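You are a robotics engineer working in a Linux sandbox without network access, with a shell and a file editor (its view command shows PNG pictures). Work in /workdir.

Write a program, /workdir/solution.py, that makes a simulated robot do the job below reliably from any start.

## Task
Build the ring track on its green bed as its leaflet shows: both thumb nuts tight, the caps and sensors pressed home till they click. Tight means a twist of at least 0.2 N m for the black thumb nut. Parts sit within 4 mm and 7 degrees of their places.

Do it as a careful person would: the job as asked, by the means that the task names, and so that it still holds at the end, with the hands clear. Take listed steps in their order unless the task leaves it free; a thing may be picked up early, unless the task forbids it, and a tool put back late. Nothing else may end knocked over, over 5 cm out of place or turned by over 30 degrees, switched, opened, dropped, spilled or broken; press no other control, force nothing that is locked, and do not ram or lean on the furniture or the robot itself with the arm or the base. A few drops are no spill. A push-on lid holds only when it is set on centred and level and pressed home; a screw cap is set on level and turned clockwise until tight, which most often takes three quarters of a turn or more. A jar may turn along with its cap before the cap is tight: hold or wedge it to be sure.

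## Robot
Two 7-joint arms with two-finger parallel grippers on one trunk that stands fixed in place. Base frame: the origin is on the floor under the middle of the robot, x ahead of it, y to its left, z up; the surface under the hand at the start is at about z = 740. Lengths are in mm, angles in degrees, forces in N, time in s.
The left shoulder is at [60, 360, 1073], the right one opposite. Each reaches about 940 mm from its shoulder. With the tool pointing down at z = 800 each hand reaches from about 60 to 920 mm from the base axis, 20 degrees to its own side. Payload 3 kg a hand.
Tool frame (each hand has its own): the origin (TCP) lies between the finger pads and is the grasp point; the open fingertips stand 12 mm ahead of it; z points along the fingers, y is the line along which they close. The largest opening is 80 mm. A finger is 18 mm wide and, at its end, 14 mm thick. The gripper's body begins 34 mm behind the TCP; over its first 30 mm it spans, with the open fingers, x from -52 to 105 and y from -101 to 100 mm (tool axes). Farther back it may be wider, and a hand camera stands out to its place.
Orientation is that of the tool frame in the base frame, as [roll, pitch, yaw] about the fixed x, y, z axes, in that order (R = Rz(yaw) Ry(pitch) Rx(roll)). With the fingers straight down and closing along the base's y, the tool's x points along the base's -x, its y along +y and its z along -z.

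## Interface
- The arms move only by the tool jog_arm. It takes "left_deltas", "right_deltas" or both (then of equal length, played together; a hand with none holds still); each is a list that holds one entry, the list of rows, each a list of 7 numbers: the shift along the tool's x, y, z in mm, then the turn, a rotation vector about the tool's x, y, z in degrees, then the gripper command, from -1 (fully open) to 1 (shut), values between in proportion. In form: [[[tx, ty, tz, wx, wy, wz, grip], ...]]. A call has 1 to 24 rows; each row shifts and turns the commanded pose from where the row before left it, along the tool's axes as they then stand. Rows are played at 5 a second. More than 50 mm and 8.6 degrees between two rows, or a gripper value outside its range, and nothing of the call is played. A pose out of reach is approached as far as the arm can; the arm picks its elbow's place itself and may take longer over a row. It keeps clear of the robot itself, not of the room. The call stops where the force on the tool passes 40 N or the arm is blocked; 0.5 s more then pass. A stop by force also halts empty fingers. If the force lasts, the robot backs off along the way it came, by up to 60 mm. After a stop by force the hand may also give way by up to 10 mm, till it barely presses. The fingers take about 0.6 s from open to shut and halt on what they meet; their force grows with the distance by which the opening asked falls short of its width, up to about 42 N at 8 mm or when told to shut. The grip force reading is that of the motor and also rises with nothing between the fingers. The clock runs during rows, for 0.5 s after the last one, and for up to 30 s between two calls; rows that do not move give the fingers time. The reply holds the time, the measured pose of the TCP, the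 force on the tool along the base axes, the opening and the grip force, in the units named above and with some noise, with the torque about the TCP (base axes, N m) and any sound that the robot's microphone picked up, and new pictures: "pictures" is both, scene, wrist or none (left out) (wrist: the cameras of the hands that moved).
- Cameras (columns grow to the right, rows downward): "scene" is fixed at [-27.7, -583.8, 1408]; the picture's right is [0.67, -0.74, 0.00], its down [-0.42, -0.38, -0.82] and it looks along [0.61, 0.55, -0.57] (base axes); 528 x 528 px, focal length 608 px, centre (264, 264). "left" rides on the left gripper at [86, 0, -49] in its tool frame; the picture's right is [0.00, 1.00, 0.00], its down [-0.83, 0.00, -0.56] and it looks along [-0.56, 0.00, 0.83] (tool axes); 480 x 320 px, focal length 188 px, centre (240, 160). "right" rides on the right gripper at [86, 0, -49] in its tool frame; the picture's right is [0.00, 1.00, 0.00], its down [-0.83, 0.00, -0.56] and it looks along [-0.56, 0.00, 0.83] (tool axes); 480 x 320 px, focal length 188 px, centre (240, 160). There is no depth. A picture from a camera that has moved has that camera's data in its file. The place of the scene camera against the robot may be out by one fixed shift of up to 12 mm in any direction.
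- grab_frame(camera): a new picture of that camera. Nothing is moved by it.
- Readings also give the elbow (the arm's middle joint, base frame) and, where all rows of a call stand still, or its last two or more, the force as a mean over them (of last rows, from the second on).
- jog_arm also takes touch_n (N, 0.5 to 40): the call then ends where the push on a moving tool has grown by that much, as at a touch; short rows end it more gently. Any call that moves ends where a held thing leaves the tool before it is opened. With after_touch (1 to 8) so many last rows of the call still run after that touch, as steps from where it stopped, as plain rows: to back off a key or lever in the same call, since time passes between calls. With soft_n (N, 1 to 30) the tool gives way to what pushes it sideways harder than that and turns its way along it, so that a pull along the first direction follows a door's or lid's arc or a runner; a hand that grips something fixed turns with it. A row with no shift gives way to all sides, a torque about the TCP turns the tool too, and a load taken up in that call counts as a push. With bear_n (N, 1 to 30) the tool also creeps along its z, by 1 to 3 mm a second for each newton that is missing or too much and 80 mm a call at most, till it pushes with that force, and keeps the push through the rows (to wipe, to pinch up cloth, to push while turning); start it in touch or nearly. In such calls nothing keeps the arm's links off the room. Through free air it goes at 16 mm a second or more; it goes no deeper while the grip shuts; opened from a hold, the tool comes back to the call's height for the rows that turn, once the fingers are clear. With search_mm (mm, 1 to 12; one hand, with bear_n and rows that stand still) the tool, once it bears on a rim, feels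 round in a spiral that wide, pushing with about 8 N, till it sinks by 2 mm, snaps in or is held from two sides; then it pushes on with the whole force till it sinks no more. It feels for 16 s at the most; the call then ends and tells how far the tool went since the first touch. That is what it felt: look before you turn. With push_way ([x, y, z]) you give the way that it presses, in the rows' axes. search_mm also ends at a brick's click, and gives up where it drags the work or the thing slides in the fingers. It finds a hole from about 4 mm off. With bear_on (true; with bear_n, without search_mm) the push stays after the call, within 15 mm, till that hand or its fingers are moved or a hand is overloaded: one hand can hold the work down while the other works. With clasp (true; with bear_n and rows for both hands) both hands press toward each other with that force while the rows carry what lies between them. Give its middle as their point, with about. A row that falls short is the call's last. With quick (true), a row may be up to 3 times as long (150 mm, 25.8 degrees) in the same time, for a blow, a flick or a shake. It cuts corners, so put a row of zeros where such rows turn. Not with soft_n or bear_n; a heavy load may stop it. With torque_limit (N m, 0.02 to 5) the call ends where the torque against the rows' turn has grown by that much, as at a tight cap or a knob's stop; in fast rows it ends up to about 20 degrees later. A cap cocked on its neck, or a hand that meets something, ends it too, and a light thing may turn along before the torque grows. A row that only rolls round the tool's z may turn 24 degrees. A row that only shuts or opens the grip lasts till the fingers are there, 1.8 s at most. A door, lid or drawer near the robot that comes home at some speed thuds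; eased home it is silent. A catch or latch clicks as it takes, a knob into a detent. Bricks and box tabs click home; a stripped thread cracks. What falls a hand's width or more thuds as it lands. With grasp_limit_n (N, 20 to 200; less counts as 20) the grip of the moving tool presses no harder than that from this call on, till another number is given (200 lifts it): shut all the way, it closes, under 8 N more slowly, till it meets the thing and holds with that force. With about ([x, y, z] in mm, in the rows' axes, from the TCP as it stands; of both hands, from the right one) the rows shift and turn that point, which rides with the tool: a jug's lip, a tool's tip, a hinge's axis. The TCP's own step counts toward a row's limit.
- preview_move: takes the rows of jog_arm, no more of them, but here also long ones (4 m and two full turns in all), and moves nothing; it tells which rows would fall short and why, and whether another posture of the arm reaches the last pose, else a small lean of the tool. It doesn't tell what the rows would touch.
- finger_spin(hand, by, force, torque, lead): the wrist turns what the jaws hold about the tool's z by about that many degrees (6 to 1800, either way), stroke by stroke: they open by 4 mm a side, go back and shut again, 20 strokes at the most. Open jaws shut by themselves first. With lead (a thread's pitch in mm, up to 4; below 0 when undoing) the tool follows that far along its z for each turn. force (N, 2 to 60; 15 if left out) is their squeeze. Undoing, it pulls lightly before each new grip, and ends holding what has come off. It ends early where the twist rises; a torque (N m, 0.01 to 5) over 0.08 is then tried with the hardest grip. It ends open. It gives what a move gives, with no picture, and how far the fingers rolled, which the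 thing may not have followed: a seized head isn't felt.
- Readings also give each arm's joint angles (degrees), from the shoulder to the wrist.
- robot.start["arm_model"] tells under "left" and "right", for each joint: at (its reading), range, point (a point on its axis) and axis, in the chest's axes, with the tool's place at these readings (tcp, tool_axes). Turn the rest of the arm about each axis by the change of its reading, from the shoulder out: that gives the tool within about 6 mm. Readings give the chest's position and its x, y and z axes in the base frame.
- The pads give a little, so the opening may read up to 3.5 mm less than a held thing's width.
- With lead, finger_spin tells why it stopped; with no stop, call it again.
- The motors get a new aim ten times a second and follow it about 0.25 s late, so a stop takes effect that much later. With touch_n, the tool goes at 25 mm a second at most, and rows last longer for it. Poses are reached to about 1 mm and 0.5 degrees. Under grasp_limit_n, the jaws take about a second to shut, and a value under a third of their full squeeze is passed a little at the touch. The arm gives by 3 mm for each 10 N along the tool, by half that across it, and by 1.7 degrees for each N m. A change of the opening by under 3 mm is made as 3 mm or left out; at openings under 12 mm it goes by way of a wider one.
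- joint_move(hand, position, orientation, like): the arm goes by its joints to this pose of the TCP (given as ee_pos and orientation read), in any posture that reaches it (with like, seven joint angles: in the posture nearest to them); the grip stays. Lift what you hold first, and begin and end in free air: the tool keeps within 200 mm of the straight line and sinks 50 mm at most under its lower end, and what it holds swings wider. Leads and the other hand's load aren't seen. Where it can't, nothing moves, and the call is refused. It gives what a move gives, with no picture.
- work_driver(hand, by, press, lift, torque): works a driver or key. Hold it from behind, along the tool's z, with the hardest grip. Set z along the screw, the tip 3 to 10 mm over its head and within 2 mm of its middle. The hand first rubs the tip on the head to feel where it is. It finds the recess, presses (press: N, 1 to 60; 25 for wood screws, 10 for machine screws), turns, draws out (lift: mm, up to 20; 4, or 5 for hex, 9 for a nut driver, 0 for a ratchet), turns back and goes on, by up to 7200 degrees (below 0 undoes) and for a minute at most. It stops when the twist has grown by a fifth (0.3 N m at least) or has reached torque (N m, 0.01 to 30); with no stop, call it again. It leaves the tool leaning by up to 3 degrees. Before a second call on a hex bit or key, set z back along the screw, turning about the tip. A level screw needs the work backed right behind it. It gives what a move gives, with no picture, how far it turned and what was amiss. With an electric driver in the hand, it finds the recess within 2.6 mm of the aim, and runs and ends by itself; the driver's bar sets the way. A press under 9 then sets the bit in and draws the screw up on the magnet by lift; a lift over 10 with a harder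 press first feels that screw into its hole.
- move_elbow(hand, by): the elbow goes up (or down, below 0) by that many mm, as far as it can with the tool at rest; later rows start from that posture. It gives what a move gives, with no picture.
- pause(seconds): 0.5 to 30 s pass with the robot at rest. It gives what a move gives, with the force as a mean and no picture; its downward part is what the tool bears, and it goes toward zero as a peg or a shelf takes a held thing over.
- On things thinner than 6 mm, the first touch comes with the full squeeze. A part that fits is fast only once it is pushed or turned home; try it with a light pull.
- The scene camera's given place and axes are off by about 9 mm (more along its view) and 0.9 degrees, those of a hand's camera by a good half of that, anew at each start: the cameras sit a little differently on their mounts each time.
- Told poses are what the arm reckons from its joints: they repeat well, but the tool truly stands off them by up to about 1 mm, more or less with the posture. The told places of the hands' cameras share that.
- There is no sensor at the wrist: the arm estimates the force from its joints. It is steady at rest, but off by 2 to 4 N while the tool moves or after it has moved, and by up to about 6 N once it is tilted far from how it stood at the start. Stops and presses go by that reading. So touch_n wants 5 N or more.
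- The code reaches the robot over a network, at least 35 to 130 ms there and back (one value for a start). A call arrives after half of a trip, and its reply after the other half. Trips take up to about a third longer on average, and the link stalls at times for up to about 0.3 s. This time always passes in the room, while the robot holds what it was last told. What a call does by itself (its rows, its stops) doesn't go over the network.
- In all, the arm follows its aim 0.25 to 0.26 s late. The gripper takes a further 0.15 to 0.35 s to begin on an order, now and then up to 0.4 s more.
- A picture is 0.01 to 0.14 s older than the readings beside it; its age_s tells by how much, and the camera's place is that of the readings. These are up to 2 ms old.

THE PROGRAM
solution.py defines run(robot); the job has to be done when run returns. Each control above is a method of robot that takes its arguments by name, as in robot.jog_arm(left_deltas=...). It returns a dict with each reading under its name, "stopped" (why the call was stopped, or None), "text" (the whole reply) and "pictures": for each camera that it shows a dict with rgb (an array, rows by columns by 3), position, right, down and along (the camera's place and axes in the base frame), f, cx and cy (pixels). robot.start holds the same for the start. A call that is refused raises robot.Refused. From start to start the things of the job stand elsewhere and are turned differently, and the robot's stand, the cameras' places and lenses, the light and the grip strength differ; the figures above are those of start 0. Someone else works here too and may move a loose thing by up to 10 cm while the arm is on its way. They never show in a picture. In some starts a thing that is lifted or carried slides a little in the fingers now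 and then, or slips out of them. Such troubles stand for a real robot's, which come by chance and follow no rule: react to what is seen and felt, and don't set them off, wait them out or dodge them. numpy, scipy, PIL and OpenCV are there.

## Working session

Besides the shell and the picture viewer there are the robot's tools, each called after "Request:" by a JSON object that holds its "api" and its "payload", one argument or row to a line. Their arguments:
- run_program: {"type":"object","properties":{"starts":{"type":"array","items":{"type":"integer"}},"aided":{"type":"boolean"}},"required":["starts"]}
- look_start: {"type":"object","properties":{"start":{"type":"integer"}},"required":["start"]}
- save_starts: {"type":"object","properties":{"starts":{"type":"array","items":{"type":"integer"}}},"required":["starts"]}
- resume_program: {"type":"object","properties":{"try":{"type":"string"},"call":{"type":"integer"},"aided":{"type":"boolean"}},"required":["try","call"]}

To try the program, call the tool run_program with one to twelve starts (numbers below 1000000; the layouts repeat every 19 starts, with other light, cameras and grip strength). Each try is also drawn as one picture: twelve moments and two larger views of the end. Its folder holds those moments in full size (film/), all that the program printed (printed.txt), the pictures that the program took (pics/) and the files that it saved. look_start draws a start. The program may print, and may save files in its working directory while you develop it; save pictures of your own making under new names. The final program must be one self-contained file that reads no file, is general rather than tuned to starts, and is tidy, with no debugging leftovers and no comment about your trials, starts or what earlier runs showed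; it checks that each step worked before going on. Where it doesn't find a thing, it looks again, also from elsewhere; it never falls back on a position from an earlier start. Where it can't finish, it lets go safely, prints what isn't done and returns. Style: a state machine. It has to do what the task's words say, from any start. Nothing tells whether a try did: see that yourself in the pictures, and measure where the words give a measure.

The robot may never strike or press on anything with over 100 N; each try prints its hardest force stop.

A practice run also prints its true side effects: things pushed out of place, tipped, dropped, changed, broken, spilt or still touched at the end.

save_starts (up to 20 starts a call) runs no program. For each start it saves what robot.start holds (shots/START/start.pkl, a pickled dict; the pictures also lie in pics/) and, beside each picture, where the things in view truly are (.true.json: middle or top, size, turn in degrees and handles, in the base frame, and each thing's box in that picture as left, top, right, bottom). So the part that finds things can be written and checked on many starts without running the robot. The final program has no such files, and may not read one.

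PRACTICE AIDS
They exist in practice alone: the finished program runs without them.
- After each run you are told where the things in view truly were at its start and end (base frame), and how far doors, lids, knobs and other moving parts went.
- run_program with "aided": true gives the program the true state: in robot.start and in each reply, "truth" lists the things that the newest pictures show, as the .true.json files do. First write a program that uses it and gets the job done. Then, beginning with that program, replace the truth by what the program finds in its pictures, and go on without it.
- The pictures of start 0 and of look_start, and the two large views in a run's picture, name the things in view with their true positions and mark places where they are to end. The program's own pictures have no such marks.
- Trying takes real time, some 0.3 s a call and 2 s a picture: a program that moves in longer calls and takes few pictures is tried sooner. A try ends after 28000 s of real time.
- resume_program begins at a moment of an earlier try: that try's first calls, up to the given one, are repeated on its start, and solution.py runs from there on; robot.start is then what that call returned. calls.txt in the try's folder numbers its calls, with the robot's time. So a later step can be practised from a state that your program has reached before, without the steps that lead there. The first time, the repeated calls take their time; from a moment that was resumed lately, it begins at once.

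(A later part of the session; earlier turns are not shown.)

```bash
cd /workdir && cat src/c_vision.py src/d_finder.py
```

```text
# ----------------------------------------------------------------------------------------------
# Pictures
# ----------------------------------------------------------------------------------------------

# Each paint's brightness, red and blue against the table's (logarithms), as one or two ranges.
PAINTS = {
    "blue": [((-1.6, 0.3), (-0.7, -0.1), (0.33, 1.1))],
    "brass": [((-1.8, 0.6), (0.08, 0.36), (-1.7, -0.48))],
    "copper": [((-1.6, -0.3), (0.26, 0.85), (-1.1, -0.15))],
    "dark": [((-3.2, -0.5), (-0.15, 0.1), (0.025, 0.26)), ((-3.4, -1.0), (-0.15, 0.3), (-0.2, 0.26))],
    "green": [((-1.6, 0.0), (-0.9, -0.2), (-0.25, 0.15))],
    "grey": [((-0.6, 0.8), (-0.11, -0.01), (0.052, 0.19))],
    "hole": [((-3.8, -0.6), (-1.5, 2.0), (-2.0, 2.0))],
    "orange": [((-1.9, 0.4), (0.27, 0.8), (-0.95, -0.16))],
    "red": [((-1.6, 0.1), (0.65, 1.8), (-0.38, 0.15))],
    "steel": [((-1.1, 0.8), (-0.12, 0.1), (0.025, 0.19))],
    "table": [((-0.9, 0.35), (-0.035, 0.035), (-0.05, 0.04))],
    "tape": [((-0.9, 0.4), (-0.02, 0.26), (-1.3, -0.05))],
    "white": [((-0.5, 0.8), (-0.08, 0.01), (0.03, 0.14))],
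    "wood": [((-1.2, 0.2), (0.08, 0.28), (-0.46, -0.12))],
    "yellow": [((-1.5, 0.5), (0.03, 0.24), (-1.2, -0.38))],
}
ALIKE = {"brass": ["yellow"], "yellow": ["brass"], "copper": ["orange"], "orange": ["copper"],
         "white": ["grey", "steel"], "grey": ["white", "steel"], "steel": ["grey", "white"]}


def finger_solids(width):
    tip = box(-9.5, 9.5, 0, 14, -10, 12)
    shank = Solid(box(-11, 11, 8, 28, -42, 0).low, box(-10, 10, 3, 15, -42, -5).high, None)
    return [solid.moved(turn(z=side) @ shift(y=width / 2))
            for side in (0, 180) for solid in (tip, shank)]


def tones(rgb):
    logs = np.log(rgb + 6.0)
    return np.stack([np.log(rgb.mean(-1) + 6.0), logs[..., 0] - logs[..., 1],
                     logs[..., 2] - logs[..., 1]], -1)


def blur(image, sigma):
    return cv2.GaussianBlur(np.asarray(image, np.float32), (0, 0), sigma)


def read(image, pixels, interpolation=cv2.INTER_LINEAR):
    """The image's values at a two-dimensional array of pixels."""
    pixels = pixels.astype(np.float32)
    return cv2.remap(image, pixels[..., 0], pixels[..., 1], interpolation,
                     borderMode=cv2.BORDER_REPLICATE)


@dataclass
class Camera:
    """A hand camera: its pose on the tool, and the tone that the table has in it."""
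    mount: np.ndarray
    table_tone: np.ndarray = None


class View:
    """A hand camera's picture with the pose that it was taken from."""

    def __init__(self, picture, camera, tool, width):
        self.rgb, self.camera, self.tool, self.width = picture["rgb"], camera, tool, width
        self.focal = picture["f"]
        self.centre = np.array([picture["cx"], picture["cy"]]) - 0.5
        self.size = np.array(self.rgb.shape[1::-1])
        self.soft = blur(self.rgb, 0.6)
        self._tones, self._open, self._paints = None, None, {}

    @property
    def pose(self):
        return self.tool @ self.camera.mount

    def pixels(self, points):
        """Where points that are given in the camera's frame show."""
        return points[..., :2] / np.maximum(points[..., 2:], 1.0) * self.focal + self.centre

    def project(self, points):
        return self.pixels(carry(inv(self.pose), points))

    def ground(self, pixels, height):
        """Where the rays through these pixels meet a level."""
        flat = (np.asarray(pixels, float) - self.centre) / self.focal
        pose = self.pose
        rays = flat @ pose[:3, :2].T + pose[:3, 2]
        return pose[:3, 3] + rays * (height - pose[2, 3]) / np.minimum(rays[..., 2:], -1e-3)

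    def outline(self, solid, pose):
        """The outline in the picture of a solid with that pose in the camera's frame."""
        corners = carry(pose, solid.corners)
        ahead, behind = corners[corners[:, 2] > 8], corners[corners[:, 2] <= 8]
        if len(ahead) and len(behind):
            a, b = ahead[:, None], behind[None]
            cuts = a + (b - a) * (a[..., 2:] - 8) / (a[..., 2:] - b[..., 2:])
            ahead = np.vstack([ahead, cuts.reshape(-1, 3)])
        if not len(ahead):
            return np.full((3, 2), -10.0)
        return cv2.convexHull(self.pixels(ahead).astype(np.float32))[:, 0]

    def cover(self, bodies, grow=0):
        """The mask of what these (solid, pose) pairs cover."""
        mask = np.zeros(self.rgb.shape[:2], np.uint8)
        to_camera = inv(self.pose)
        for solid, pose in bodies:
            outline = self.outline(solid, to_camera @ pose)
            cv2.fillConvexPoly(mask, np.round(outline * 16).astype(np.int32), 1, shift=4)
        return cv2.dilate(mask, np.ones((2 * grow + 1,) * 2, np.uint8)) > 0

    @property
    def open(self):
        """The mask of what the hand itself doesn't hide."""
        if self._open is None:
            own = finger_solids(self.width + 2) + [box(-22, 22, -101, 101, -100, -36)]
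            self._open = ~self.cover([(solid, self.tool) for solid in own], 3)
            self._open[[0, -1]] = self._open[:, [0, -1]] = False
        return self._open

    @property
    def tones(self):
        """Each pixel's tone against that of the table around it."""
        if self._tones is None:
            tone = tones(self.soft) - self.camera.table_tone
            small = cv2.resize(tone, None, fx=0.25, fy=0.25, interpolation=cv2.INTER_AREA)
            around = np.zeros_like(small)
            for spread, sigma in (((0.5, 0.04, 0.04), 16), ((0.25, 0.025, 0.025), 7)):
                weight = np.exp(-0.5 * (((small - around) / spread) ** 2).sum(-1))
                weight *= self.open[2::4, 2::4]
                around = ((blur(small * weight[..., None], sigma) + 0.01 * around)
                          / (blur(weight, sigma)[..., None] + 0.01))
            self._tones = (tone - cv2.resize(around, tuple(self.size))).astype(np.float32)
        return self._tones

    def paint(self, name):
        """How much each pixel looks like that paint, from 0 to 1."""
        if name not in self._paints:
            margins = [(np.minimum(self.tones - low, high - self.tones) / (high - low)).min(-1)
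                       for low, high in np.array(PAINTS[name], np.float32).transpose(0, 2, 1)]
            self._paints[name] = np.clip(0.5 + 5 * np.max(margins, 0), 0, 1)
        return self._paints[name]

    def edge_points(self, shape, pose, screens=()):
        """The shape's visible edge points: indices, pixels, normals and weights.

        The pose is in the camera's frame; screens are (solid, pose) pairs that may hide it."""
        shown = shape.seen_from(inv(pose)[:3, 3])
        pixels = self.pixels(carry(pose, shape.points[shown]))
        shown = shown[((pixels > 4) & (pixels < self.size - 5)).all(1)]
        shown = shown[carry(pose, shape.points[shown])[:, 2] > 15]
        for solid, place in [(s, self.tool) for s in finger_solids(self.width + 2)] + list(screens):
            to_solid = inv(place) @ self.pose
            points = carry(to_solid @ pose, shape.points[shown])
            shown = shown[~solid.hides(to_solid[:3, 3], points, 1.0 if place is self.tool else -0.5)]
        pixels = self.pixels(carry(pose, shape.points[shown]))
        along = self.pixels(carry(pose, shape.points[shown] + shape.steps[shown])) - pixels
        weights = np.minimum(norm(along, axis=1) / 3, 1)
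        return shown, pixels, unit(along)[:, ::-1] * [-1, 1], weights

    def find_edges(self, pixels, normals, reach):
        """How far along each normal the likeliest edge lies, and how distinct it is."""
        if not len(pixels):
            return np.zeros(0), np.zeros(0)
        steps = np.arange(-reach - 1, reach + 1.01, 0.5)
        line = pixels[:, None] + steps[:, None] * normals[:, None]
        along = (normals[:, ::-1] * [1.2, -1.2])[:, None]
        profile = sum(read(self.soft, line + k * along, cv2.INTER_CUBIC) for k in (-1, 0, 1)) / 3
        slope = norm(profile[:, 2:] - profile[:, :-2], axis=2)
        steps, before, here, after = steps[2:-2], slope[:, :-2], slope[:, 1:-1], slope[:, 2:]
        score = np.minimum(here, 25) * np.exp(-(steps / reach) ** 2)
        score *= (here >= before) & (here > after)
        best = np.arange(len(pixels)), score.argmax(1)
        before, here, after = before[best], here[best], after[best]
        strength = np.clip((here - 2.5) / 8, 0, 1) * (score[best] > 0)
        peak = 0.25 * (before - after) / np.minimum(before - 2 * here + after, -1e-6)
        return np.where(strength > 0, steps[best[1]] + peak, 0), strength


def fit_edges(shots, place, spread, reaches=(4, 3, 2, 2, 1.5), screens=(), start=None):
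    """Lay shapes on the edges in pictures.

    shots are (view, shape) pairs; place(x) gives each shape's pose in its camera's frame; spread
    tells how far from zero each x may be expected. Returns x and the share of edges found."""
    spread = np.array(spread, float)
    x = np.zeros(len(spread)) if start is None else start
    for reach in reaches:
        matches, weights, total = [], [], 1e-6
        for (view, shape), pose in zip(shots, place(x)):
            shown, pixels, normals, weight = view.edge_points(shape, pose, screens)
            offsets, strength = view.find_edges(pixels, normals, reach)
            matches.append((view, shape.points[shown], pixels + offsets[:, None] * normals, normals))
            weights.append(weight * strength)
            total += weight.sum()
        weights = np.concatenate(weights)

        def misses(values):
            return np.concatenate([((view.pixels(carry(pose, points)) - found) * normals).sum(1)
                                   for (view, points, found, normals), pose
                                   in zip(matches, place(values))])

        miss = misses(x)
        slopes = np.array([(misses(x + d) - miss) / 1e-3 for d in np.eye(len(x)) * 1e-3]).T
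        step = np.zeros(len(x))
        for scale in (reach / 2, reach / 3, reach / 4, reach / 4):
            weight = weights / (1 + ((miss + slopes @ step) / scale) ** 2) ** 2
            step = -np.linalg.solve(slopes.T @ (slopes * weight[:, None]) + np.diag(spread ** -2),
                                    slopes.T @ (weight * miss) + x / spread ** 2)
        x = x + step
    return x, (weights * (np.abs(miss + slopes @ step) < 0.8)).sum() / total


class Grid:
    """A level map of the table, on which what several pictures show is laid together."""

    def __init__(self, frame, low, high, cell):
        self.frame, self.low, self.cell = frame, np.array(low, float), cell
        self.x, self.y = np.meshgrid(*(np.arange(a, b, cell) for a, b in zip(low, high)))

    def points(self, height):
        return carry(self.frame, np.stack([self.x, self.y, np.full(self.x.shape, height)], -1))

    def place(self, column, row, yaw=0.0):
        return self.frame @ shift(*(self.low + self.cell * np.array([column, row]))) @ turn(z=yaw)

    def gather(self, views, images, height, masks=None):
        """The images' mean on the level at that height, near and steep views counting most."""
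        points = self.points(height)
        total, weights = np.zeros(self.x.shape), np.zeros(self.x.shape)
        for view, image, mask in zip(views, images, masks or [view.open for view in views]):
            pixels = view.project(points)
            sight = view.pose[:3, 3] - points
            weight = read(mask.astype(np.float32), pixels)
            weight = weight * (200 * sight[..., 2] / (sight ** 2).sum(-1)) ** 2
            total += weight * read(image, pixels)
            weights += weight
        return (total / (weights + 0.01)).astype(np.float32)

    def shows(self, views, paint):
        """The mask of where any of the pictures shows that paint."""
        points = self.points(0)
        return np.max([read(view.paint(paint) * view.open, view.project(points)) for view in views], 0) > 0.6

    def best_rectangle(self, shares, length, width, yaws):
        """The pose of the rectangle that stands out most on a map, and by how much."""
        half = math.ceil((math.hypot(length, width) / 2 + 12) / self.cell)
        cells = np.stack(np.meshgrid(*[np.arange(-half, half + 1) * self.cell] * 2), -1)
        best = (-1.0, None)
        for yaw in yaws:
            beyond = (np.abs(cells @ turn(z=yaw)[:2, :2]) - [length / 2, width / 2]).max(-1)
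            inside, rim = beyond < 0, (beyond > 2) & (beyond < 12)
            kernel = (inside / inside.sum() - rim / rim.sum()).astype(np.float32)
            scores = cv2.filter2D(shares, -1, kernel, borderType=cv2.BORDER_CONSTANT)
            _, score, _, (column, row) = cv2.minMaxLoc(scores)
            best = max(best, (score, self.place(column, row, yaw)), key=by_first)
        return best


def learn_table_tone(views, frame, low, high):
    """Take the table's tone in a camera from what its pictures show of that patch."""
    points = Grid(frame, low, high, 6).points(0)
    seen = []
    for view in views:
        pixels = view.project(points)
        seen.append(read(tones(view.soft), pixels)[read(view.open.astype(np.float32), pixels) > 0.9])
    views[0].camera.table_tone = np.median(np.vstack(seen), 0)


def find_bed(views):
    """The bed's rough pose, or None."""
    grid = Grid(shift(z=TABLE_Z), (250, -500), (1050, 500), 4)
    green = grid.gather(views, [view.paint("green") for view in views], 15)
    score, pose = grid.best_rectangle(green, 226, 68, range(-130, -49, 4))
    return pose if score > 0.3 else None


def calibrate(views, bed):
    """Find how the camera sits on the tool from its pictures of the bare bed.

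    Returns the camera's mount, the bed's pose and the share of edges found."""
    mount = views[0].camera.mount
    spread = np.array([5, 5, 5, 0.5, 0.5, 0.5, 15, 15, 1, 4.0])

    def bed_at(x):
        return bed @ shift(*x[6:9]) @ turn(z=x[9])

    def place(x):
        return [inv(view.tool @ mount @ nudge(x[:6])) @ bed_at(x) for view in views]

    outlines = []
    for view in views:
        outline = copy.copy(view)
        outline.soft = np.dstack([blur(view.paint("green") * 120, 1.5)] * 3)
        outlines.append((outline, BED_OUTLINE))
    x, _ = fit_edges(outlines, place, spread, (24, 20, 16, 12, 9, 6))
    x, share = fit_edges([(view, BED) for view in views], place, spread,
                         (5, 4, 3, 3, 2, 2, 1.5), start=x)
    return mount @ nudge(x[:6]), bed_at(x), share


ON_LEVEL = (4, 4, 0.3, 0.2, 0.2, 12)
IN_SLOT = (0.1, 3, 0.4, 4, 0.2, 2)
NEAR_SEAT = (2, 3, 0.4, 4, 1, 2)
ASKEW = (4, 4, 4, 10, 10, 12)
SEATED = (2, 2, 3, 1, 1, 1)
IN_PLACE = (0.6, 0.6, 0.1, 0.05, 0.05, 0.2)


class Finder:
    """Finds parts in a few pictures. known are the things that may hide them or look like them."""

    def __init__(self, views, known):
        self.views, self.known = views, known
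        self._evidence, self._hidden = {}, {}

    def evidence(self, view, paint):
        """Each pixel's word for (1) or against (-1) that paint; 0 where it can't tell."""
        if view not in self._hidden:
            self._hidden[view] = view.cover(bodies_of(self.known), 1)
        if (view, paint) not in self._evidence:
            alike = [pair for pair in bodies_of(self.known) if pair[0].paint in ALIKE.get(paint, ())
                     or pair[0].paint in (paint, None)]
            word = view.paint(paint) - (1 - view.paint(paint)) * (0.4 + 0.6 * view.paint("table"))
            word[~view.open | view.cover(alike, 1) | (self._hidden[view] & (word < 0))] = 0
            self._evidence[view, paint] = word
        return self._evidence[view, paint]

    def match(self, view, kind, pose, reach):
        """The word for a part at each shift of up to reach pixels, the most that it could be
        without a shift, and the part's area."""
        to_camera, eye = inv(view.pose) @ pose, carry(inv(pose), view.pose[:3, 3])
        solids = [s for s in kind.shape.solids if not s.mark or s.normals[-1] @ eye > s.offsets[-1]]
        solids.sort(key=lambda s: (s.mark, round(carry(pose, s.middle)[2]), -norm(s.middle - eye)))
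        outlines = [view.outline(solid, to_camera) for solid in solids]
        low = np.clip(np.vstack(outlines).min(0) - 6, 0, view.size - 2).astype(int)
        high = np.clip(np.vstack(outlines).max(0) + 7, low + 1, view.size).astype(int)
        paints = sorted({solid.paint for solid in solids})
        labels = np.zeros((high - low)[::-1], np.uint8)
        for solid, outline in zip(solids, outlines):
            cv2.fillConvexPoly(labels, np.round((outline - low) * 16).astype(np.int32),
                               paints.index(solid.paint) + 1, shift=4)
        rim = (cv2.dilate(labels, np.ones((7, 7), np.uint8)) > 0) & (labels == 0)
        total, most = 0, 0
        for index, paint in enumerate(paints):
            window = np.pad(self.evidence(view, paint), reach)[low[1]:high[1] + 2 * reach,
                                                               low[0]:high[0] + 2 * reach]
            mask = labels == index + 1
            total = total + cv2.matchTemplate(window, mask.astype(np.float32), cv2.TM_CCORR)
            most += np.count_nonzero(window[reach:, reach:][:mask.shape[0], :mask.shape[1]][mask])
            if paint == kind.paint:
                total -= cv2.matchTemplate(np.maximum(window, 0), rim.astype(np.float32), cv2.TM_CCORR)
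        return total, most, np.count_nonzero(labels)

    def best_views(self, kind, pose, count):
        """The nearest and steepest views of those that show most of a part."""
        worth = []
        for view in self.views:
            _, most, area = self.match(view, kind, pose, 0)
            pixels = view.project(carry(pose, kind.shape.corners))
            framed = ((pixels > 0) & (pixels < view.size)).all(1).mean()
            sight = view.pose[:3, 3] - pose[:3, 3]
            worth.append((framed + 0.1) * (most / (area + 1) * sight[2] / (sight @ sight)) ** 2)
        order = np.argsort(worth)[::-1][:count]
        return [self.views[i] for i in order if worth[i] >= 0.1 * max(worth)]

    def likeness(self, views, kind, pose):
        total, most, area = np.sum([(t.item(), m, a) for t, m, a in
                                    (self.match(view, kind, pose, 0) for view in views)], 0)
        return total / (0.7 * most + 0.3 * area + 20)

    def misses(self, thing):
        """Whether the pictures give a good look at a thing's place, and show bare table there."""
        views = [view for view in self.views if norm(view.pose[:3, 3] - thing.middle) < 300]
        sums = np.array([(t.item(), m, a) for t, m, a in
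                         (self.match(view, thing.kind, thing.pose, 0) for view in views)
                         if m > max(0.8 * a, 100)]).reshape(-1, 3).sum(0)
        return sums[0] < -0.85 * sums[1]

    def slide(self, view, kind, pose, millimetres):
        """Shift a part on its level to where the picture shows it best."""
        middle = carry(pose, kind.shape.middle)
        reach = math.ceil(millimetres * view.focal / norm(middle - view.pose[:3, 3]))
        _, best, _, where = cv2.minMaxLoc(self.match(view, kind, pose, reach)[0])
        moved = view.ground(view.project(middle) + where - reach, middle[2])
        return best, shift(*(moved - middle)) @ pose

    def screens(self, point):
        """The known bodies that may hide a part at that point."""
        return bodies_of(thing for thing in self.known if thing.kind.paint
                         and norm(thing.middle - point) < thing.kind.shape.radius + 100)

    def refine(self, views, kind, pose, spread=ON_LEVEL, reaches=(4, 3, 2, 1.5)):
        """Lay a part on its edges; spread is along the base's axes. Returns how sure, and where."""
        middle = shift(*carry(pose, kind.shape.middle))

        def at(x):
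            return middle @ nudge(x) @ inv(middle) @ pose

        x, share = fit_edges([(view, kind.shape) for view in views],
                             lambda x: [inv(view.pose) @ at(x) for view in views],
                             spread, reaches, self.screens(middle[:3, 3]))
        return (share + self.likeness(views, kind, at(x))) / 2, at(x)

    def follow(self, kind, pose, spread):
        """Find a part again near that pose. Returns how sure, and where."""
        views, most = self.best_views(kind, pose, 3), 2 * np.array(spread[:3])
        by = (self.slide(views[0], kind, pose, most.max())[1] - pose)[:3, 3]
        slid = shift(*np.clip(by, -most, most)) @ pose
        return max((self.refine(views, kind, start, spread) for start in (pose, slid)), key=by_first)

    def in_hand(self, kind, held, taken, doubt):
        """A part's pose on the tool, after how sure that is. It was last held so, and first taken
        so; that it has sunk, slid or swung since has to be surer by doubt."""
        view, to_camera = self.views[0], inv(self.views[0].camera.mount)
        screens = self.screens(carry(view.tool @ held, kind.shape.middle))
        down = unit(-view.tool[2, :3] * (1, 0, 1))

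        def edge_length(pose):
            return view.edge_points(kind.shape, to_camera @ pose, screens)[3].sum() + 1

        def looks(pose):
            return self.likeness([view], kind, view.tool @ pose)

        def refined(start, cost=0.0):
            x, share = fit_edges([(view, kind.shape)], lambda x: [to_camera @ slip(*x) @ start],
                                 (2, 0.6, 1.5, 0.5, 0.5, 0.5), (4, 3, 2, 1.5), screens)
            pose = slip(*x) @ start
            share *= min(edge_length(pose) / edge_length(held), 1)
            return (2 * share + max(looks(pose), 0)) / 3 - cost, pose

        def slip(sink, slide, swing, across=0.0, roll=0.0, twist=0.0):
            by = sink * down + slide * np.cross((0, 1, 0), down) + (0, across, 0)
            return shift(*by) @ turn(roll, swing, twist)

        starts = [(slip(sink, slide, swing) @ held, abs(slide) / 40 + abs(swing) / 400)
                  for sink in (-5, -2.5, 0, 2.5, 5, 7.5, 10) for slide in (-4, 0, 4)
                  for swing in (-24, -15, -7, 0, 7, 15, 24)]
        starts.sort(key=lambda start: start[1] - looks(start[0]))
        sure, pose = max(refined(held), refined(taken), key=by_first)
        other = max((refined(*start) for start in starts[:6]), key=by_first)
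        if other[0] > max(sure + doubt, 0.38):
            return other
        return sure, pose if sure > 0.35 else held

    def spots(self, kind, grid):
        """Places on the grid's level where the pictures show that kind's paint."""
        lying = kind.lying(np.eye(4), kind.ways_up[0])
        corners = carry(lying, np.vstack([solid.corners for solid in kind.shape.solids
                                          if solid.paint == kind.paint]))
        words = [self.evidence(view, kind.paint) for view in self.views]
        shares = grid.gather(self.views, [np.maximum(word, 0) for word in words],
                             0.7 * corners[:, 2].max(), [word != 0 for word in words])
        if kind.long:
            score, spot = grid.best_rectangle(shares, *np.ptp(corners, axis=0)[:2], range(0, 180, 3))
            return [spot] if score > 0.2 else []
        blobs = blur(shares, 5 / grid.cell) - 0.7 * blur(shares, 25 / grid.cell)
        peaks = (blobs > 0.15) & (blobs == ndimage.maximum_filter(blobs, int(30 / grid.cell)))
        cells = sorted(np.argwhere(peaks), key=lambda cell: -blobs[tuple(cell)])
        return [grid.place(column, row) for row, column in cells[:12]]

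    def settle(self, kind, spot, ways_up):
        """The likeliest pose of such a part near the spot, after how sure that is."""
        best = (-1.0, None)
        for way_up in ways_up:
            level = [twin for twin in kind.twins if (way_up @ twin @ inv(way_up))[2, 2] > 0.999]
            yaws = (0, 180) if kind.long else range(0, 360 // len(level), 15)
            poses = [kind.lying(spot @ turn(z=yaw), way_up) for yaw in yaws]
            views = self.best_views(kind, poses[0], 3)
            tries = [self.slide(views[0], kind, pose, min(0.7 * kind.shape.radius, 24)) for pose in poses]
            tries.sort(key=by_first, reverse=True)
            for _, pose in tries[:2]:
                if self.likeness(views, kind, pose) > 0.1:
                    best = max(best, self.refine(views, kind, pose), key=by_first)
        return best

    def climb(self, views, kind, pose):
        """Shift and tip a part for as long as that makes it cover its paint better."""
        best = self.likeness(views, kind, pose)
        sight = unit(carry(pose, kind.shape.middle) - views[0].pose[:3, 3])
        for size in (6, 6, 6, 3, 3, 1.5):
            angle = min(math.degrees(1.5 * size / kind.shape.radius), 4 * size)
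            middle = shift(*kind.shape.middle)
            for sign, axis in itertools.product((1, -1), np.vstack([sight, np.eye(3)])):
                for other in (shift(*sign * size * axis) @ pose,
                              pose @ middle @ turn(*sign * angle * axis) @ inv(middle)):
                    best, pose = max((best, pose), (self.likeness(views, kind, other), other), key=by_first)
        return pose

    def settle_anyhow(self, kind, spot):
        """Like settle, for a part that may lie any way up, or lean on something."""
        level = sorted((self.settle(kind, spot, [way_up]) for way_up in kind.ways_up), key=by_first)
        best = level[-1]
        for _, pose in level[-2:]:
            if pose is not None and propped(Thing(kind, pose), self.known, 12):
                views = self.best_views(kind, pose, 3)
                pose = self.climb(views, kind, pose)
                sure, pose = self.refine(views, kind, pose, ASKEW, (5, 4, 3, 2, 1.5))
                leaning = Thing(kind, pose)
                if propped(leaning, self.known, 3) and leaning.corners[:, 2].min() > TABLE_Z - 5:
                    best = max(best, (sure - 0.05, pose), key=by_first)
        return best

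    def find(self, kinds, grids, strayed, enough):
        """The parts of these kinds that lie on the grids' levels, the surest first."""
        guesses, found = [], []
        for kind, grid in itertools.product(kinds, grids):
            for spot in self.spots(kind, grid):
                lying = Thing(kind, kind.lying(spot, kind.ways_up[0]))
                if not strayed:
                    guesses.append((*self.settle(kind, spot, kind.ways_up[:1]), kind))
                elif grid is grids[0] or propped(lying, self.known, 5):
                    guesses.append((*self.settle_anyhow(kind, spot), kind))
        for sure, pose, kind in sorted(guesses, key=by_first, reverse=True):
            thing = Thing(kind, pose, strayed)
            if sure > enough and not any(overlap(thing, other) for other in found + self.known):
                found.append(thing)
        return found


def propped(thing, others, distance):
    """Whether a thing comes that near to one of the others."""
    points = carry(thing.pose, thing.kind.shape.points[::2])
    return any(solid.distance(carry(inv(pose), points)).min() < distance
               for solid, pose in bodies_of(other for other in others if norm(other.middle - thing.middle)
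                                            < other.kind.shape.radius + thing.kind.shape.radius + distance))


def overlap(a, b):
    """Whether two things can't both be where they are."""
    core = carry(a.pose, 0.7 * a.kind.shape.points[::5] + 0.3 * a.kind.shape.middle)
    core = carry(inv(b.pose), np.vstack([core, a.middle]))
    return any(solid.distance(core).min() < 0 for solid in b.kind.shape.bodies)


def find_leaflet(views, bed):
    """The leaflet's pose, from the foot of the patch of table that it hides."""
    grid = Grid(bed, (-350, 40), (350, 300), 2)
    hidden = 1.0 - grid.shows(views, "table")
    x, y = np.meshgrid(np.arange(-230, 231, 2.0), np.arange(-60, 61, 2.0))
    best = (0.0, None)
    for yaw in range(-8, 9):
        along, back, _ = carry(turn(z=-yaw), np.stack([x, y, 0 * x], -1)).T
        inside = (np.abs(along) < 210) & (back > 0) & (back < 20)
        rim = (np.abs(along) < 226) & (back > -16) & (back < 20) & ~inside
        kernel = (inside / inside.sum() - rim / rim.sum()).T
        _, score, _, cell = cv2.minMaxLoc(cv2.filter2D(hidden, -1, kernel))
        best = max(best, (score, grid.place(*cell, yaw)), key=by_first)
    return best[1] if best[0] > 0.3 else None
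```

```bash
cd /workdir && cat src/e_arm.py src/f_plan.py
```

```text
# ----------------------------------------------------------------------------------------------
# The arms
# ----------------------------------------------------------------------------------------------

DOWN = turn(y=180)
OPEN = 80.0
SHORT = "a pose is out of reach"


class Blocked(Exception):
    """A move through what was thought to be free air was stopped."""


class OutOfReach(Blocked):
    """The arm can't get to a pose."""


def lean_of(pose):
    """The rotation vector by which a tool leans away from pointing straight down."""
    return unit(np.cross(-UP, pose[:3, 2])) * angle_between(-UP, pose[:3, 2])


class Arm:
    """One arm. aim is its commanded pose, and bed the bed's pose as this arm reckons it.

    felt_home tells that its part has clicked in or drawn tight."""

    def __init__(self, robot, side):
        self.robot, self.side, self.reply = robot, side, robot.start
        model, picture = robot.start["arm_model"][side], robot.start["pictures"][side]
        self.shoulder = np.add(robot.start["chest position"], model["point"][0])
        self.outward = np.sign(self.shoulder[1])
        self.upper_arm, self.forearm = norm(np.diff(np.array(model["point"])[[0, 3, 4]], axis=0), axis=1)
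        self.mid_roll = self.outward * np.mean(model["range"][6])
        self.free_roll = np.ptp(model["range"][6]) / 2
        camera = shift(*picture["position"])
        camera[:3, :3] = Rotation.from_matrix(
            np.transpose([picture["right"], picture["down"], picture["along"]])).as_matrix()
        self.camera = Camera(inv(self.pose) @ camera)
        self.aim, self.opening = self.pose, OPEN
        self.bed = None
        self.parked = self.felt_home = False
        self.out_of_reach = []

    def reading(self, name):
        return self.reply[f"{self.side}_{name}"]

    @property
    def pose(self):
        pose = shift(*self.reading("ee_pos"))
        pose[:3, :3] = Rotation.from_euler("xyz", self.reading("orientation"), True).as_matrix()
        return pose

    @property
    def width(self):
        return self.reading("grip_width")

    @property
    def holding(self):
        return self.opening == 0 and self.width > 1.5

    def wrist(self, pose):
        """Where the wrist is from the shoulder."""
        return carry(pose, (0, 0, -207)) - self.shoulder

    def roll(self, pose):
        """About how far the last joint stands from the middle of its range."""
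        yaw = heading(-(turn(*-lean_of(pose)) @ pose)[:3, 0])
        return wrap(yaw - heading(self.wrist(pose)) - self.mid_roll)

    def strain(self, pose):
        """How awkward a pose is for this arm with its elbow up; infinite where it is out of reach."""
        wrist, roll = self.wrist(pose), abs(self.roll(pose))
        outward = unit(wrist * (1, 1, 0))
        joint = wrist - 88 * carry(turn(*lean_of(pose)), outward)
        stretch = norm(joint)
        if (not 225 < stretch < 700 or roll > self.free_roll - 10
                or self.shoulder[2] + joint[2] < TABLE_Z + 115
                or any(np.less(gap(pose, other), (40, 25)).all() for other in self.out_of_reach)):
            return math.inf
        at_wrist = math.acos((self.forearm ** 2 + stretch ** 2 - self.upper_arm ** 2)
                             / (2 * self.forearm * stretch))
        ahead = math.atan2(pose[:3, 2] @ outward, -pose[2, 2])
        aside = abs(math.degrees(math.asin(pose[1, 2] * outward[0] - pose[0, 2] * outward[1])))
        bend = 78 + math.degrees(math.asin(joint[2] / stretch) - at_wrist - ahead)
        if bend < 0 and math.hypot(bend, aside) > 28:
            return math.inf
        return ((roll / 130) ** 4 + (max(stretch - 620, 280 - stretch, 0) / 40) ** 2
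                + max(15 - bend, 0) * (aside + 10) / 300)

    def between(self, a, b, step, step_angle):
        """Poses from a to b that roll the way the last joint allows."""
        start, end = ([*pose[:3, 3], *lean_of(pose),
                       self.roll(pose) + self.mid_roll + heading(self.wrist(pose))]
                      for pose in (a, b))
        change = np.subtract(end, start)
        count = max(norm(change[:3]) / step, (norm(change[3:6]) + abs(change[6])) / step_angle, 1)
        return [nudge(values[:6]) @ turn(z=values[6]) @ DOWN
                for values in np.linspace(start, end, math.ceil(count) + 1)[1:]]

    def path(self, corners, step=45, step_angle=8.4):
        """Poses through the corners, with a halt at each."""
        return [pose for a, b in zip(corners, corners[1:]) if not np.allclose(a, b, 0, 1e-4)
                for pose in self.between(a, b, step, step_angle) + [b]]

    def rows(self, poses):
        steps = [inv(a) @ b for a, b in zip([self.aim] + poses, poses)]
        return [np.round([*step[:3, 3], *turn_of(step), 1 - 2 * self.opening / OPEN], 4).tolist()
                for step in steps]

    def jog(self, poses, pictures="none", **options):
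        """Play one row for each pose. Returns why that was stopped, or None."""
        self.reply = self.robot.jog_arm(pictures=pictures, **options,
                                        **{f"{self.side}_deltas": [self.rows(poses)]})
        self.felt_home |= bool(re.search("heard:.*(snap|click)", self.reply["text"]))
        miss = inv(poses[-1]) @ self.pose
        short = re.search(r"out of reach.*row (\d+)", self.reply["text"])
        if self.reply["stopped"] or "bear_n" in options:
            self.aim = self.pose
        elif np.less(gap(poses[-1], self.pose), (6, 3)).all():
            self.aim = poses[-1] @ nudge(0.2 * np.r_[miss[:3, 3], turn_of(miss)])
        elif short:
            self.aim = poses[int(short[1]) - 1]
            return SHORT
        else:
            self.aim = self.pose
        return self.reply["stopped"]

    def feel(self, corners, step=45, **options):
        """Go through the corners till something stops the hand, and tell what."""
        poses, self.parked = self.path([self.aim] + corners, step), False
        for first in range(0, len(poses), 24):
            stop = self.jog(poses[first:first + 24], **options)
            if stop == SHORT:
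                self.out_of_reach.append(corners[-1])
                self.jog(self.path([self.aim, self.pose])[:24])
                raise OutOfReach(f"the {self.side} arm fell short")
            if stop:
                return stop
        return None

    def move(self, *corners, step=45):
        stop = self.feel(list(corners), step)
        if stop:
            raise Blocked(f"the {self.side} arm was stopped: {stop}")

    def reaches(self, corners):
        poses = self.path([self.aim] + corners, 2000, 90)
        rows = [row for row in self.rows(poses) if any(row[:6])]
        text = self.robot.preview_move(**{f"{self.side}_deltas": [rows[:24]]})["text"]
        return "fall short" not in text

    def open(self, width):
        self.opening = min(width, OPEN)
        self.jog([self.aim] * 2)

    def look(self):
        self.jog([self.aim], pictures="wrist")
        return View(self.reply["pictures"][self.side], self.camera, self.pose, self.width)

    def bear(self, force, way, rows=6, **options):
        """Creep that way (base axes) till the hand pushes with the force."""
        return self.jog([self.aim] * rows, bear_n=force, **options,
                        push_way=(self.aim[:3, :3].T @ way).tolist())

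    def spin(self, **options):
        """Spin what is between the fingers, and tell why that ended early, if it did."""
        self.reply = self.robot.finger_spin(hand=self.side, **options)
        stop = self.reply["stopped"] or ""
        self.aim, self.opening = self.pose, 0 if "still held" in stop else self.width
        return stop


# ----------------------------------------------------------------------------------------------
# Grips and ways that keep clear of everything
# ----------------------------------------------------------------------------------------------

HAND_BODY = [Solid(block(66, 210, -105, 0).low, block(42, 204, -36, -35).high, None),
             block(66, 200, -152, -105), rod(94, -300, -110), box(-53, 0, -16, 16, -78, -43),
             block(28, 32, -13, 13).moved(shift(88, 0, -62) @ turn(y=-34)),
             block(60, 32, -6, 6).moved(shift(55, 0, -80) @ turn(y=-25))]
TIP_GAP = 1.5
MOST_COST = 45.0


@functools.lru_cache
def hand_solids(opening):
    return finger_solids(opening) + HAND_BODY


class Obstacles:
    def __init__(self, things, table):
        self.bodies, self.table = bodies_of(things), table
        corners = [carry(pose, solid.corners) for solid, pose in self.bodies]
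        self.low = np.array([points.min(0) for points in corners])
        self.high = np.array([points.max(0) for points in corners])

    def near(self, points, distance):
        near = (self.low < points.max(0) + distance) & (self.high > points.min(0) - distance)
        return itertools.compress(self.bodies, near.all(1))

    def clearance(self, solids, pose, enough=10.0):
        """How far the solids with that pose are from the nearest thing, up to enough."""
        least, back = enough, inv(pose)
        for solid in solids:
            corners = carry(pose, solid.corners)
            if solid in HAND_BODY:
                least = min(least, corners[:, 2].min() - self.table)
            for other, place in self.near(corners, least):
                between = back @ place
                least = min(least, solid.distance(carry(between, other.points)).min(),
                            other.distance(carry(inv(between), solid.points)).min())
                if least < 0:
                    return least
        return least

    def crowding(self, tool, opening, way=UP):
        """The cost of the hand's nearness to things as it comes down that way to the pose."""
        least = 10.0
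        for height in (0, 12, 30, 55, 85):
            least = self.clearance(hand_solids(opening), shift(*height * way) @ tool, least)
            if least < 1:
                return math.inf
        return 12 / least - 1.2

    def blindness(self, tool, mount):
        """The cost of what stands between the hand's camera and the space before its fingers."""
        eye = carry(tool, mount[:3, 3])
        points = 0.35 * eye + 0.65 * carry(tool, [(0, -8, 8), (0, 8, 8), (0, 0, 22)])
        hidden = [solid.hides(carry(inv(pose), eye), carry(inv(pose), points), 0)
                  for solid, pose in self.near(np.vstack([eye, points]), 0)]
        return 1.5 * np.any(hidden, 0).sum()

    def route(self, arm, start, goal, solids):
        """Corners of a low, clear way for a hand made of these solids, or None."""
        middle = (start[:3, 3] + goal[:3, 3]) / 2
        front = carry(arm.bed, (np.clip(carry(inv(arm.bed), middle)[0], -170, 400), -130, 0))
        best = (0.0, None)
        for height in self.table + np.array([40, 55, 70, 90, 110, 130, 150, 170, 190, 215, 240]):
            first, last = (shift(z=max(height - pose[2, 3], 0)) @ pose for pose in (start, goal))
            wanted = max(min(self.clearance(solids, pose, 13) for pose in (first, last)) - 1, 4)
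            ways = [[shift(*(point - pose[:3, 3])[:2], max(first[2, 3], last[2, 3]) - pose[2, 3]) @ pose]
                    for point in (middle, front) for pose in (first, last)]
            for via in [[]] + ways:
                least = wanted
                for pose in arm.path([first, *via, last], 20, 10):
                    least = self.clearance(solids, pose, least)
                    if least <= best[0]:
                        break
                if least >= wanted or least > best[0]:
                    best = (least, [first, *via, last, goal])
                if least >= wanted:
                    return best[1]
        return best[1]


@dataclass
class Plan:
    """A way to take a thing and put it somewhere.

    twin says how the thing's frame is taken, and grip is the tool's pose in that frame; the open
    fingers come down turned from it by skew. goal is where that frame goes in the bed's, from the
    side that way points to."""
    cost: float
    thing: Thing
    grip: np.ndarray
    width: float
    skew: float
    arm: Arm = None
    twin: np.ndarray = None
    opening: float = None
    goal: np.ndarray = None
    way: np.ndarray = None

    def __post_init__(self):
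        self.first_grip = self.grip

    @property
    def pick(self):
        tool = self.thing.pose @ self.twin @ self.grip
        return shift(*tool[:3, 3]) @ turn(z=self.skew) @ shift(*-tool[:3, 3]) @ tool

    def place(self, height=0.0):
        return self.arm.bed @ shift(*height * self.way) @ self.goal @ self.grip

    @property
    def loaded_hand(self):
        load = [solid.moved(inv(self.grip)) for solid in self.thing.kind.shape.bodies]
        return hand_solids(round(self.width)) + load

    def aimed(self, goals, obstacles, limit=MOST_COST):
        """This plan with the cheapest of the goals, or None."""
        tools = self.arm.bed @ np.array(goals.poses) @ self.grip
        leans = np.degrees(np.arccos(np.clip(-tools[:, 2, 2], -1, 1)))
        costs = self.cost + goals.costs + (leans / 28) ** 2
        costs += (tools[:, 0, 0] + 1) / 2 + 3 * np.maximum(-tools[:, 2, 0], 0)
        allowed = (leans < goals.lean) & (np.abs(tools[:, 2, 1]) < 0.35) & (costs < limit)
        way = self.arm.bed[:3, :3] @ goals.way
        best = cheapest([(costs[i] + self.arm.strain(tools[i]), i) for i in np.flatnonzero(allowed)],
                        lambda i: (obstacles.crowding(tools[i], round(self.width + 8), way)
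                                   + obstacles.blindness(tools[i], self.arm.camera.mount)), limit)
        return best and replace(self, cost=best[0], goal=goals.poses[best[1]], way=goals.way)


@dataclass
class Goals:
    """Poses in the bed's frame, the side they are come to from, the hand's most lean, and costs."""
    poses: list
    way: np.ndarray
    lean: float
    costs: np.ndarray = 0.0


def cheapest(options, extra, limit):
    """Of (cost, option) pairs, the cheapest once a slow extra cost is added; None over the limit."""
    best = None
    for cost, option in sorted(options, key=by_first):
        if cost >= limit:
            break
        cost += extra(option)
        if cost < limit:
            best, limit = (cost, option), cost
    return best


def cheapest_plan(plans):
    return min(filter(None, plans), key=lambda plan: plan.cost, default=None)


def grips_of(thing, rough):
    """Plans that hold only a grip on a thing as it lies, each with the twins that it suits.

    Rough grips may also be off the middle, shallow or skew."""
    kind, groups, floor = thing.kind, {}, thing.corners[:, 2].min()
    own = Obstacles([Thing(kind, UPRIGHT)], -math.inf)
    manners = list(itertools.product((0, 15, -15, 30, -30), (0, 6, -6), (0, 3.5),
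                                     (0,) if kind.long else (0, 18, -18, 38, -38)) if rough else
                   itertools.product((0, 10, -10, 20, -20, 30, -30, 38, -38, 45, -45), [0], [0], [0]))
    pinches = [*kind.pinches, *kind.handles]
    for twin, (index, (pinch, width, cost)) in itertools.product(kind.twins, enumerate(pinches)):
        frame = thing.pose @ twin @ pinch
        if abs(frame[2, 1]) > (0.14 if kind.round else 0.5):
            continue
        upward = round(math.degrees(math.atan2(frame[2, 0], frame[2, 2])) / 5) * 5
        for (lean, off, shallow, skew), flip in itertools.product(manners, (0, 180)):
            key = (index, upward % 360, lean, off, shallow, skew, flip)
            if key not in groups:
                tool = frame @ turn(y=upward) @ shift(x=off) @ turn(y=lean) @ DOWN @ turn(z=flip)
                tips = min(carry(tool, solid.corners)[:, 2].min() for solid in hand_solids(width)[:4])
                grip = inv(thing.pose @ twin) @ shift(z=max(floor + TIP_GAP - tips, 0) + shallow) @ tool
                total = cost + (abs(lean) + abs(skew)) / 10 + abs(off) / 4 + shallow / 2
                fits = own.clearance(HAND_BODY, grip) > 4.5
                groups[key] = (Plan(total if fits else math.inf, thing, grip, width, skew), [],
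                               index < len(kind.pinches) and not rough)
            groups[key][1].append(twin)
    return sorted(groups.values(), key=lambda group: group[0].cost)


class Picker:
    """The ways to take one thing, each worked out when it is first asked for."""

    def __init__(self, thing, arms, obstacles, rough=False):
        self.obstacles, self.taken = obstacles, {}
        self.options = list(itertools.product(grips_of(thing, rough), arms))

    def take(self, index):
        if index not in self.taken:
            (grip, twins, _), arm = self.options[index]
            plans, span = [], grip.width + abs(grip.skew) / 3
            for twin in twins:
                plan = replace(grip, arm=arm, twin=twin, opening=round(span + 14))
                cost = grip.cost + 0.5 * arm.parked + arm.strain(plan.pick) + (plan.pick[0, 0] + 1) / 4
                plans += [(cost, plan), (cost + 2, replace(plan, opening=round(span + 6.5)))]
            best = cheapest(plans, lambda plan: self.obstacles.crowding(plan.pick, plan.opening), MOST_COST)
            self.taken[index] = best and replace(best[1], cost=best[0])
        return self.taken[index]

    def first(self, limit=MOST_COST):
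        """Some way to take the thing for less than the limit, or None."""
        plans = (self.take(i) for i, ((grip, _, _), _) in enumerate(self.options) if grip.cost < limit)
        return next((plan for plan in plans if plan and plan.cost < limit), None)

    def plan(self, goals, exact=False):
        """The cheapest plan to bring the thing to one of the goals, or None."""
        best, limit = None, MOST_COST
        for index, ((grip, _, is_exact), _) in enumerate(self.options):
            if grip.cost >= limit or not goals.poses:
                break
            steepest = -(np.array(goals.poses) @ grip.grip)[:, 2, 2].min()
            if (is_exact or not exact) and steepest > math.cos(math.radians(goals.lean)):
                plan = self.take(index) and self.take(index).aimed(goals, self.obstacles, limit)
                if plan:
                    best, limit = plan, plan.cost
        return best
```

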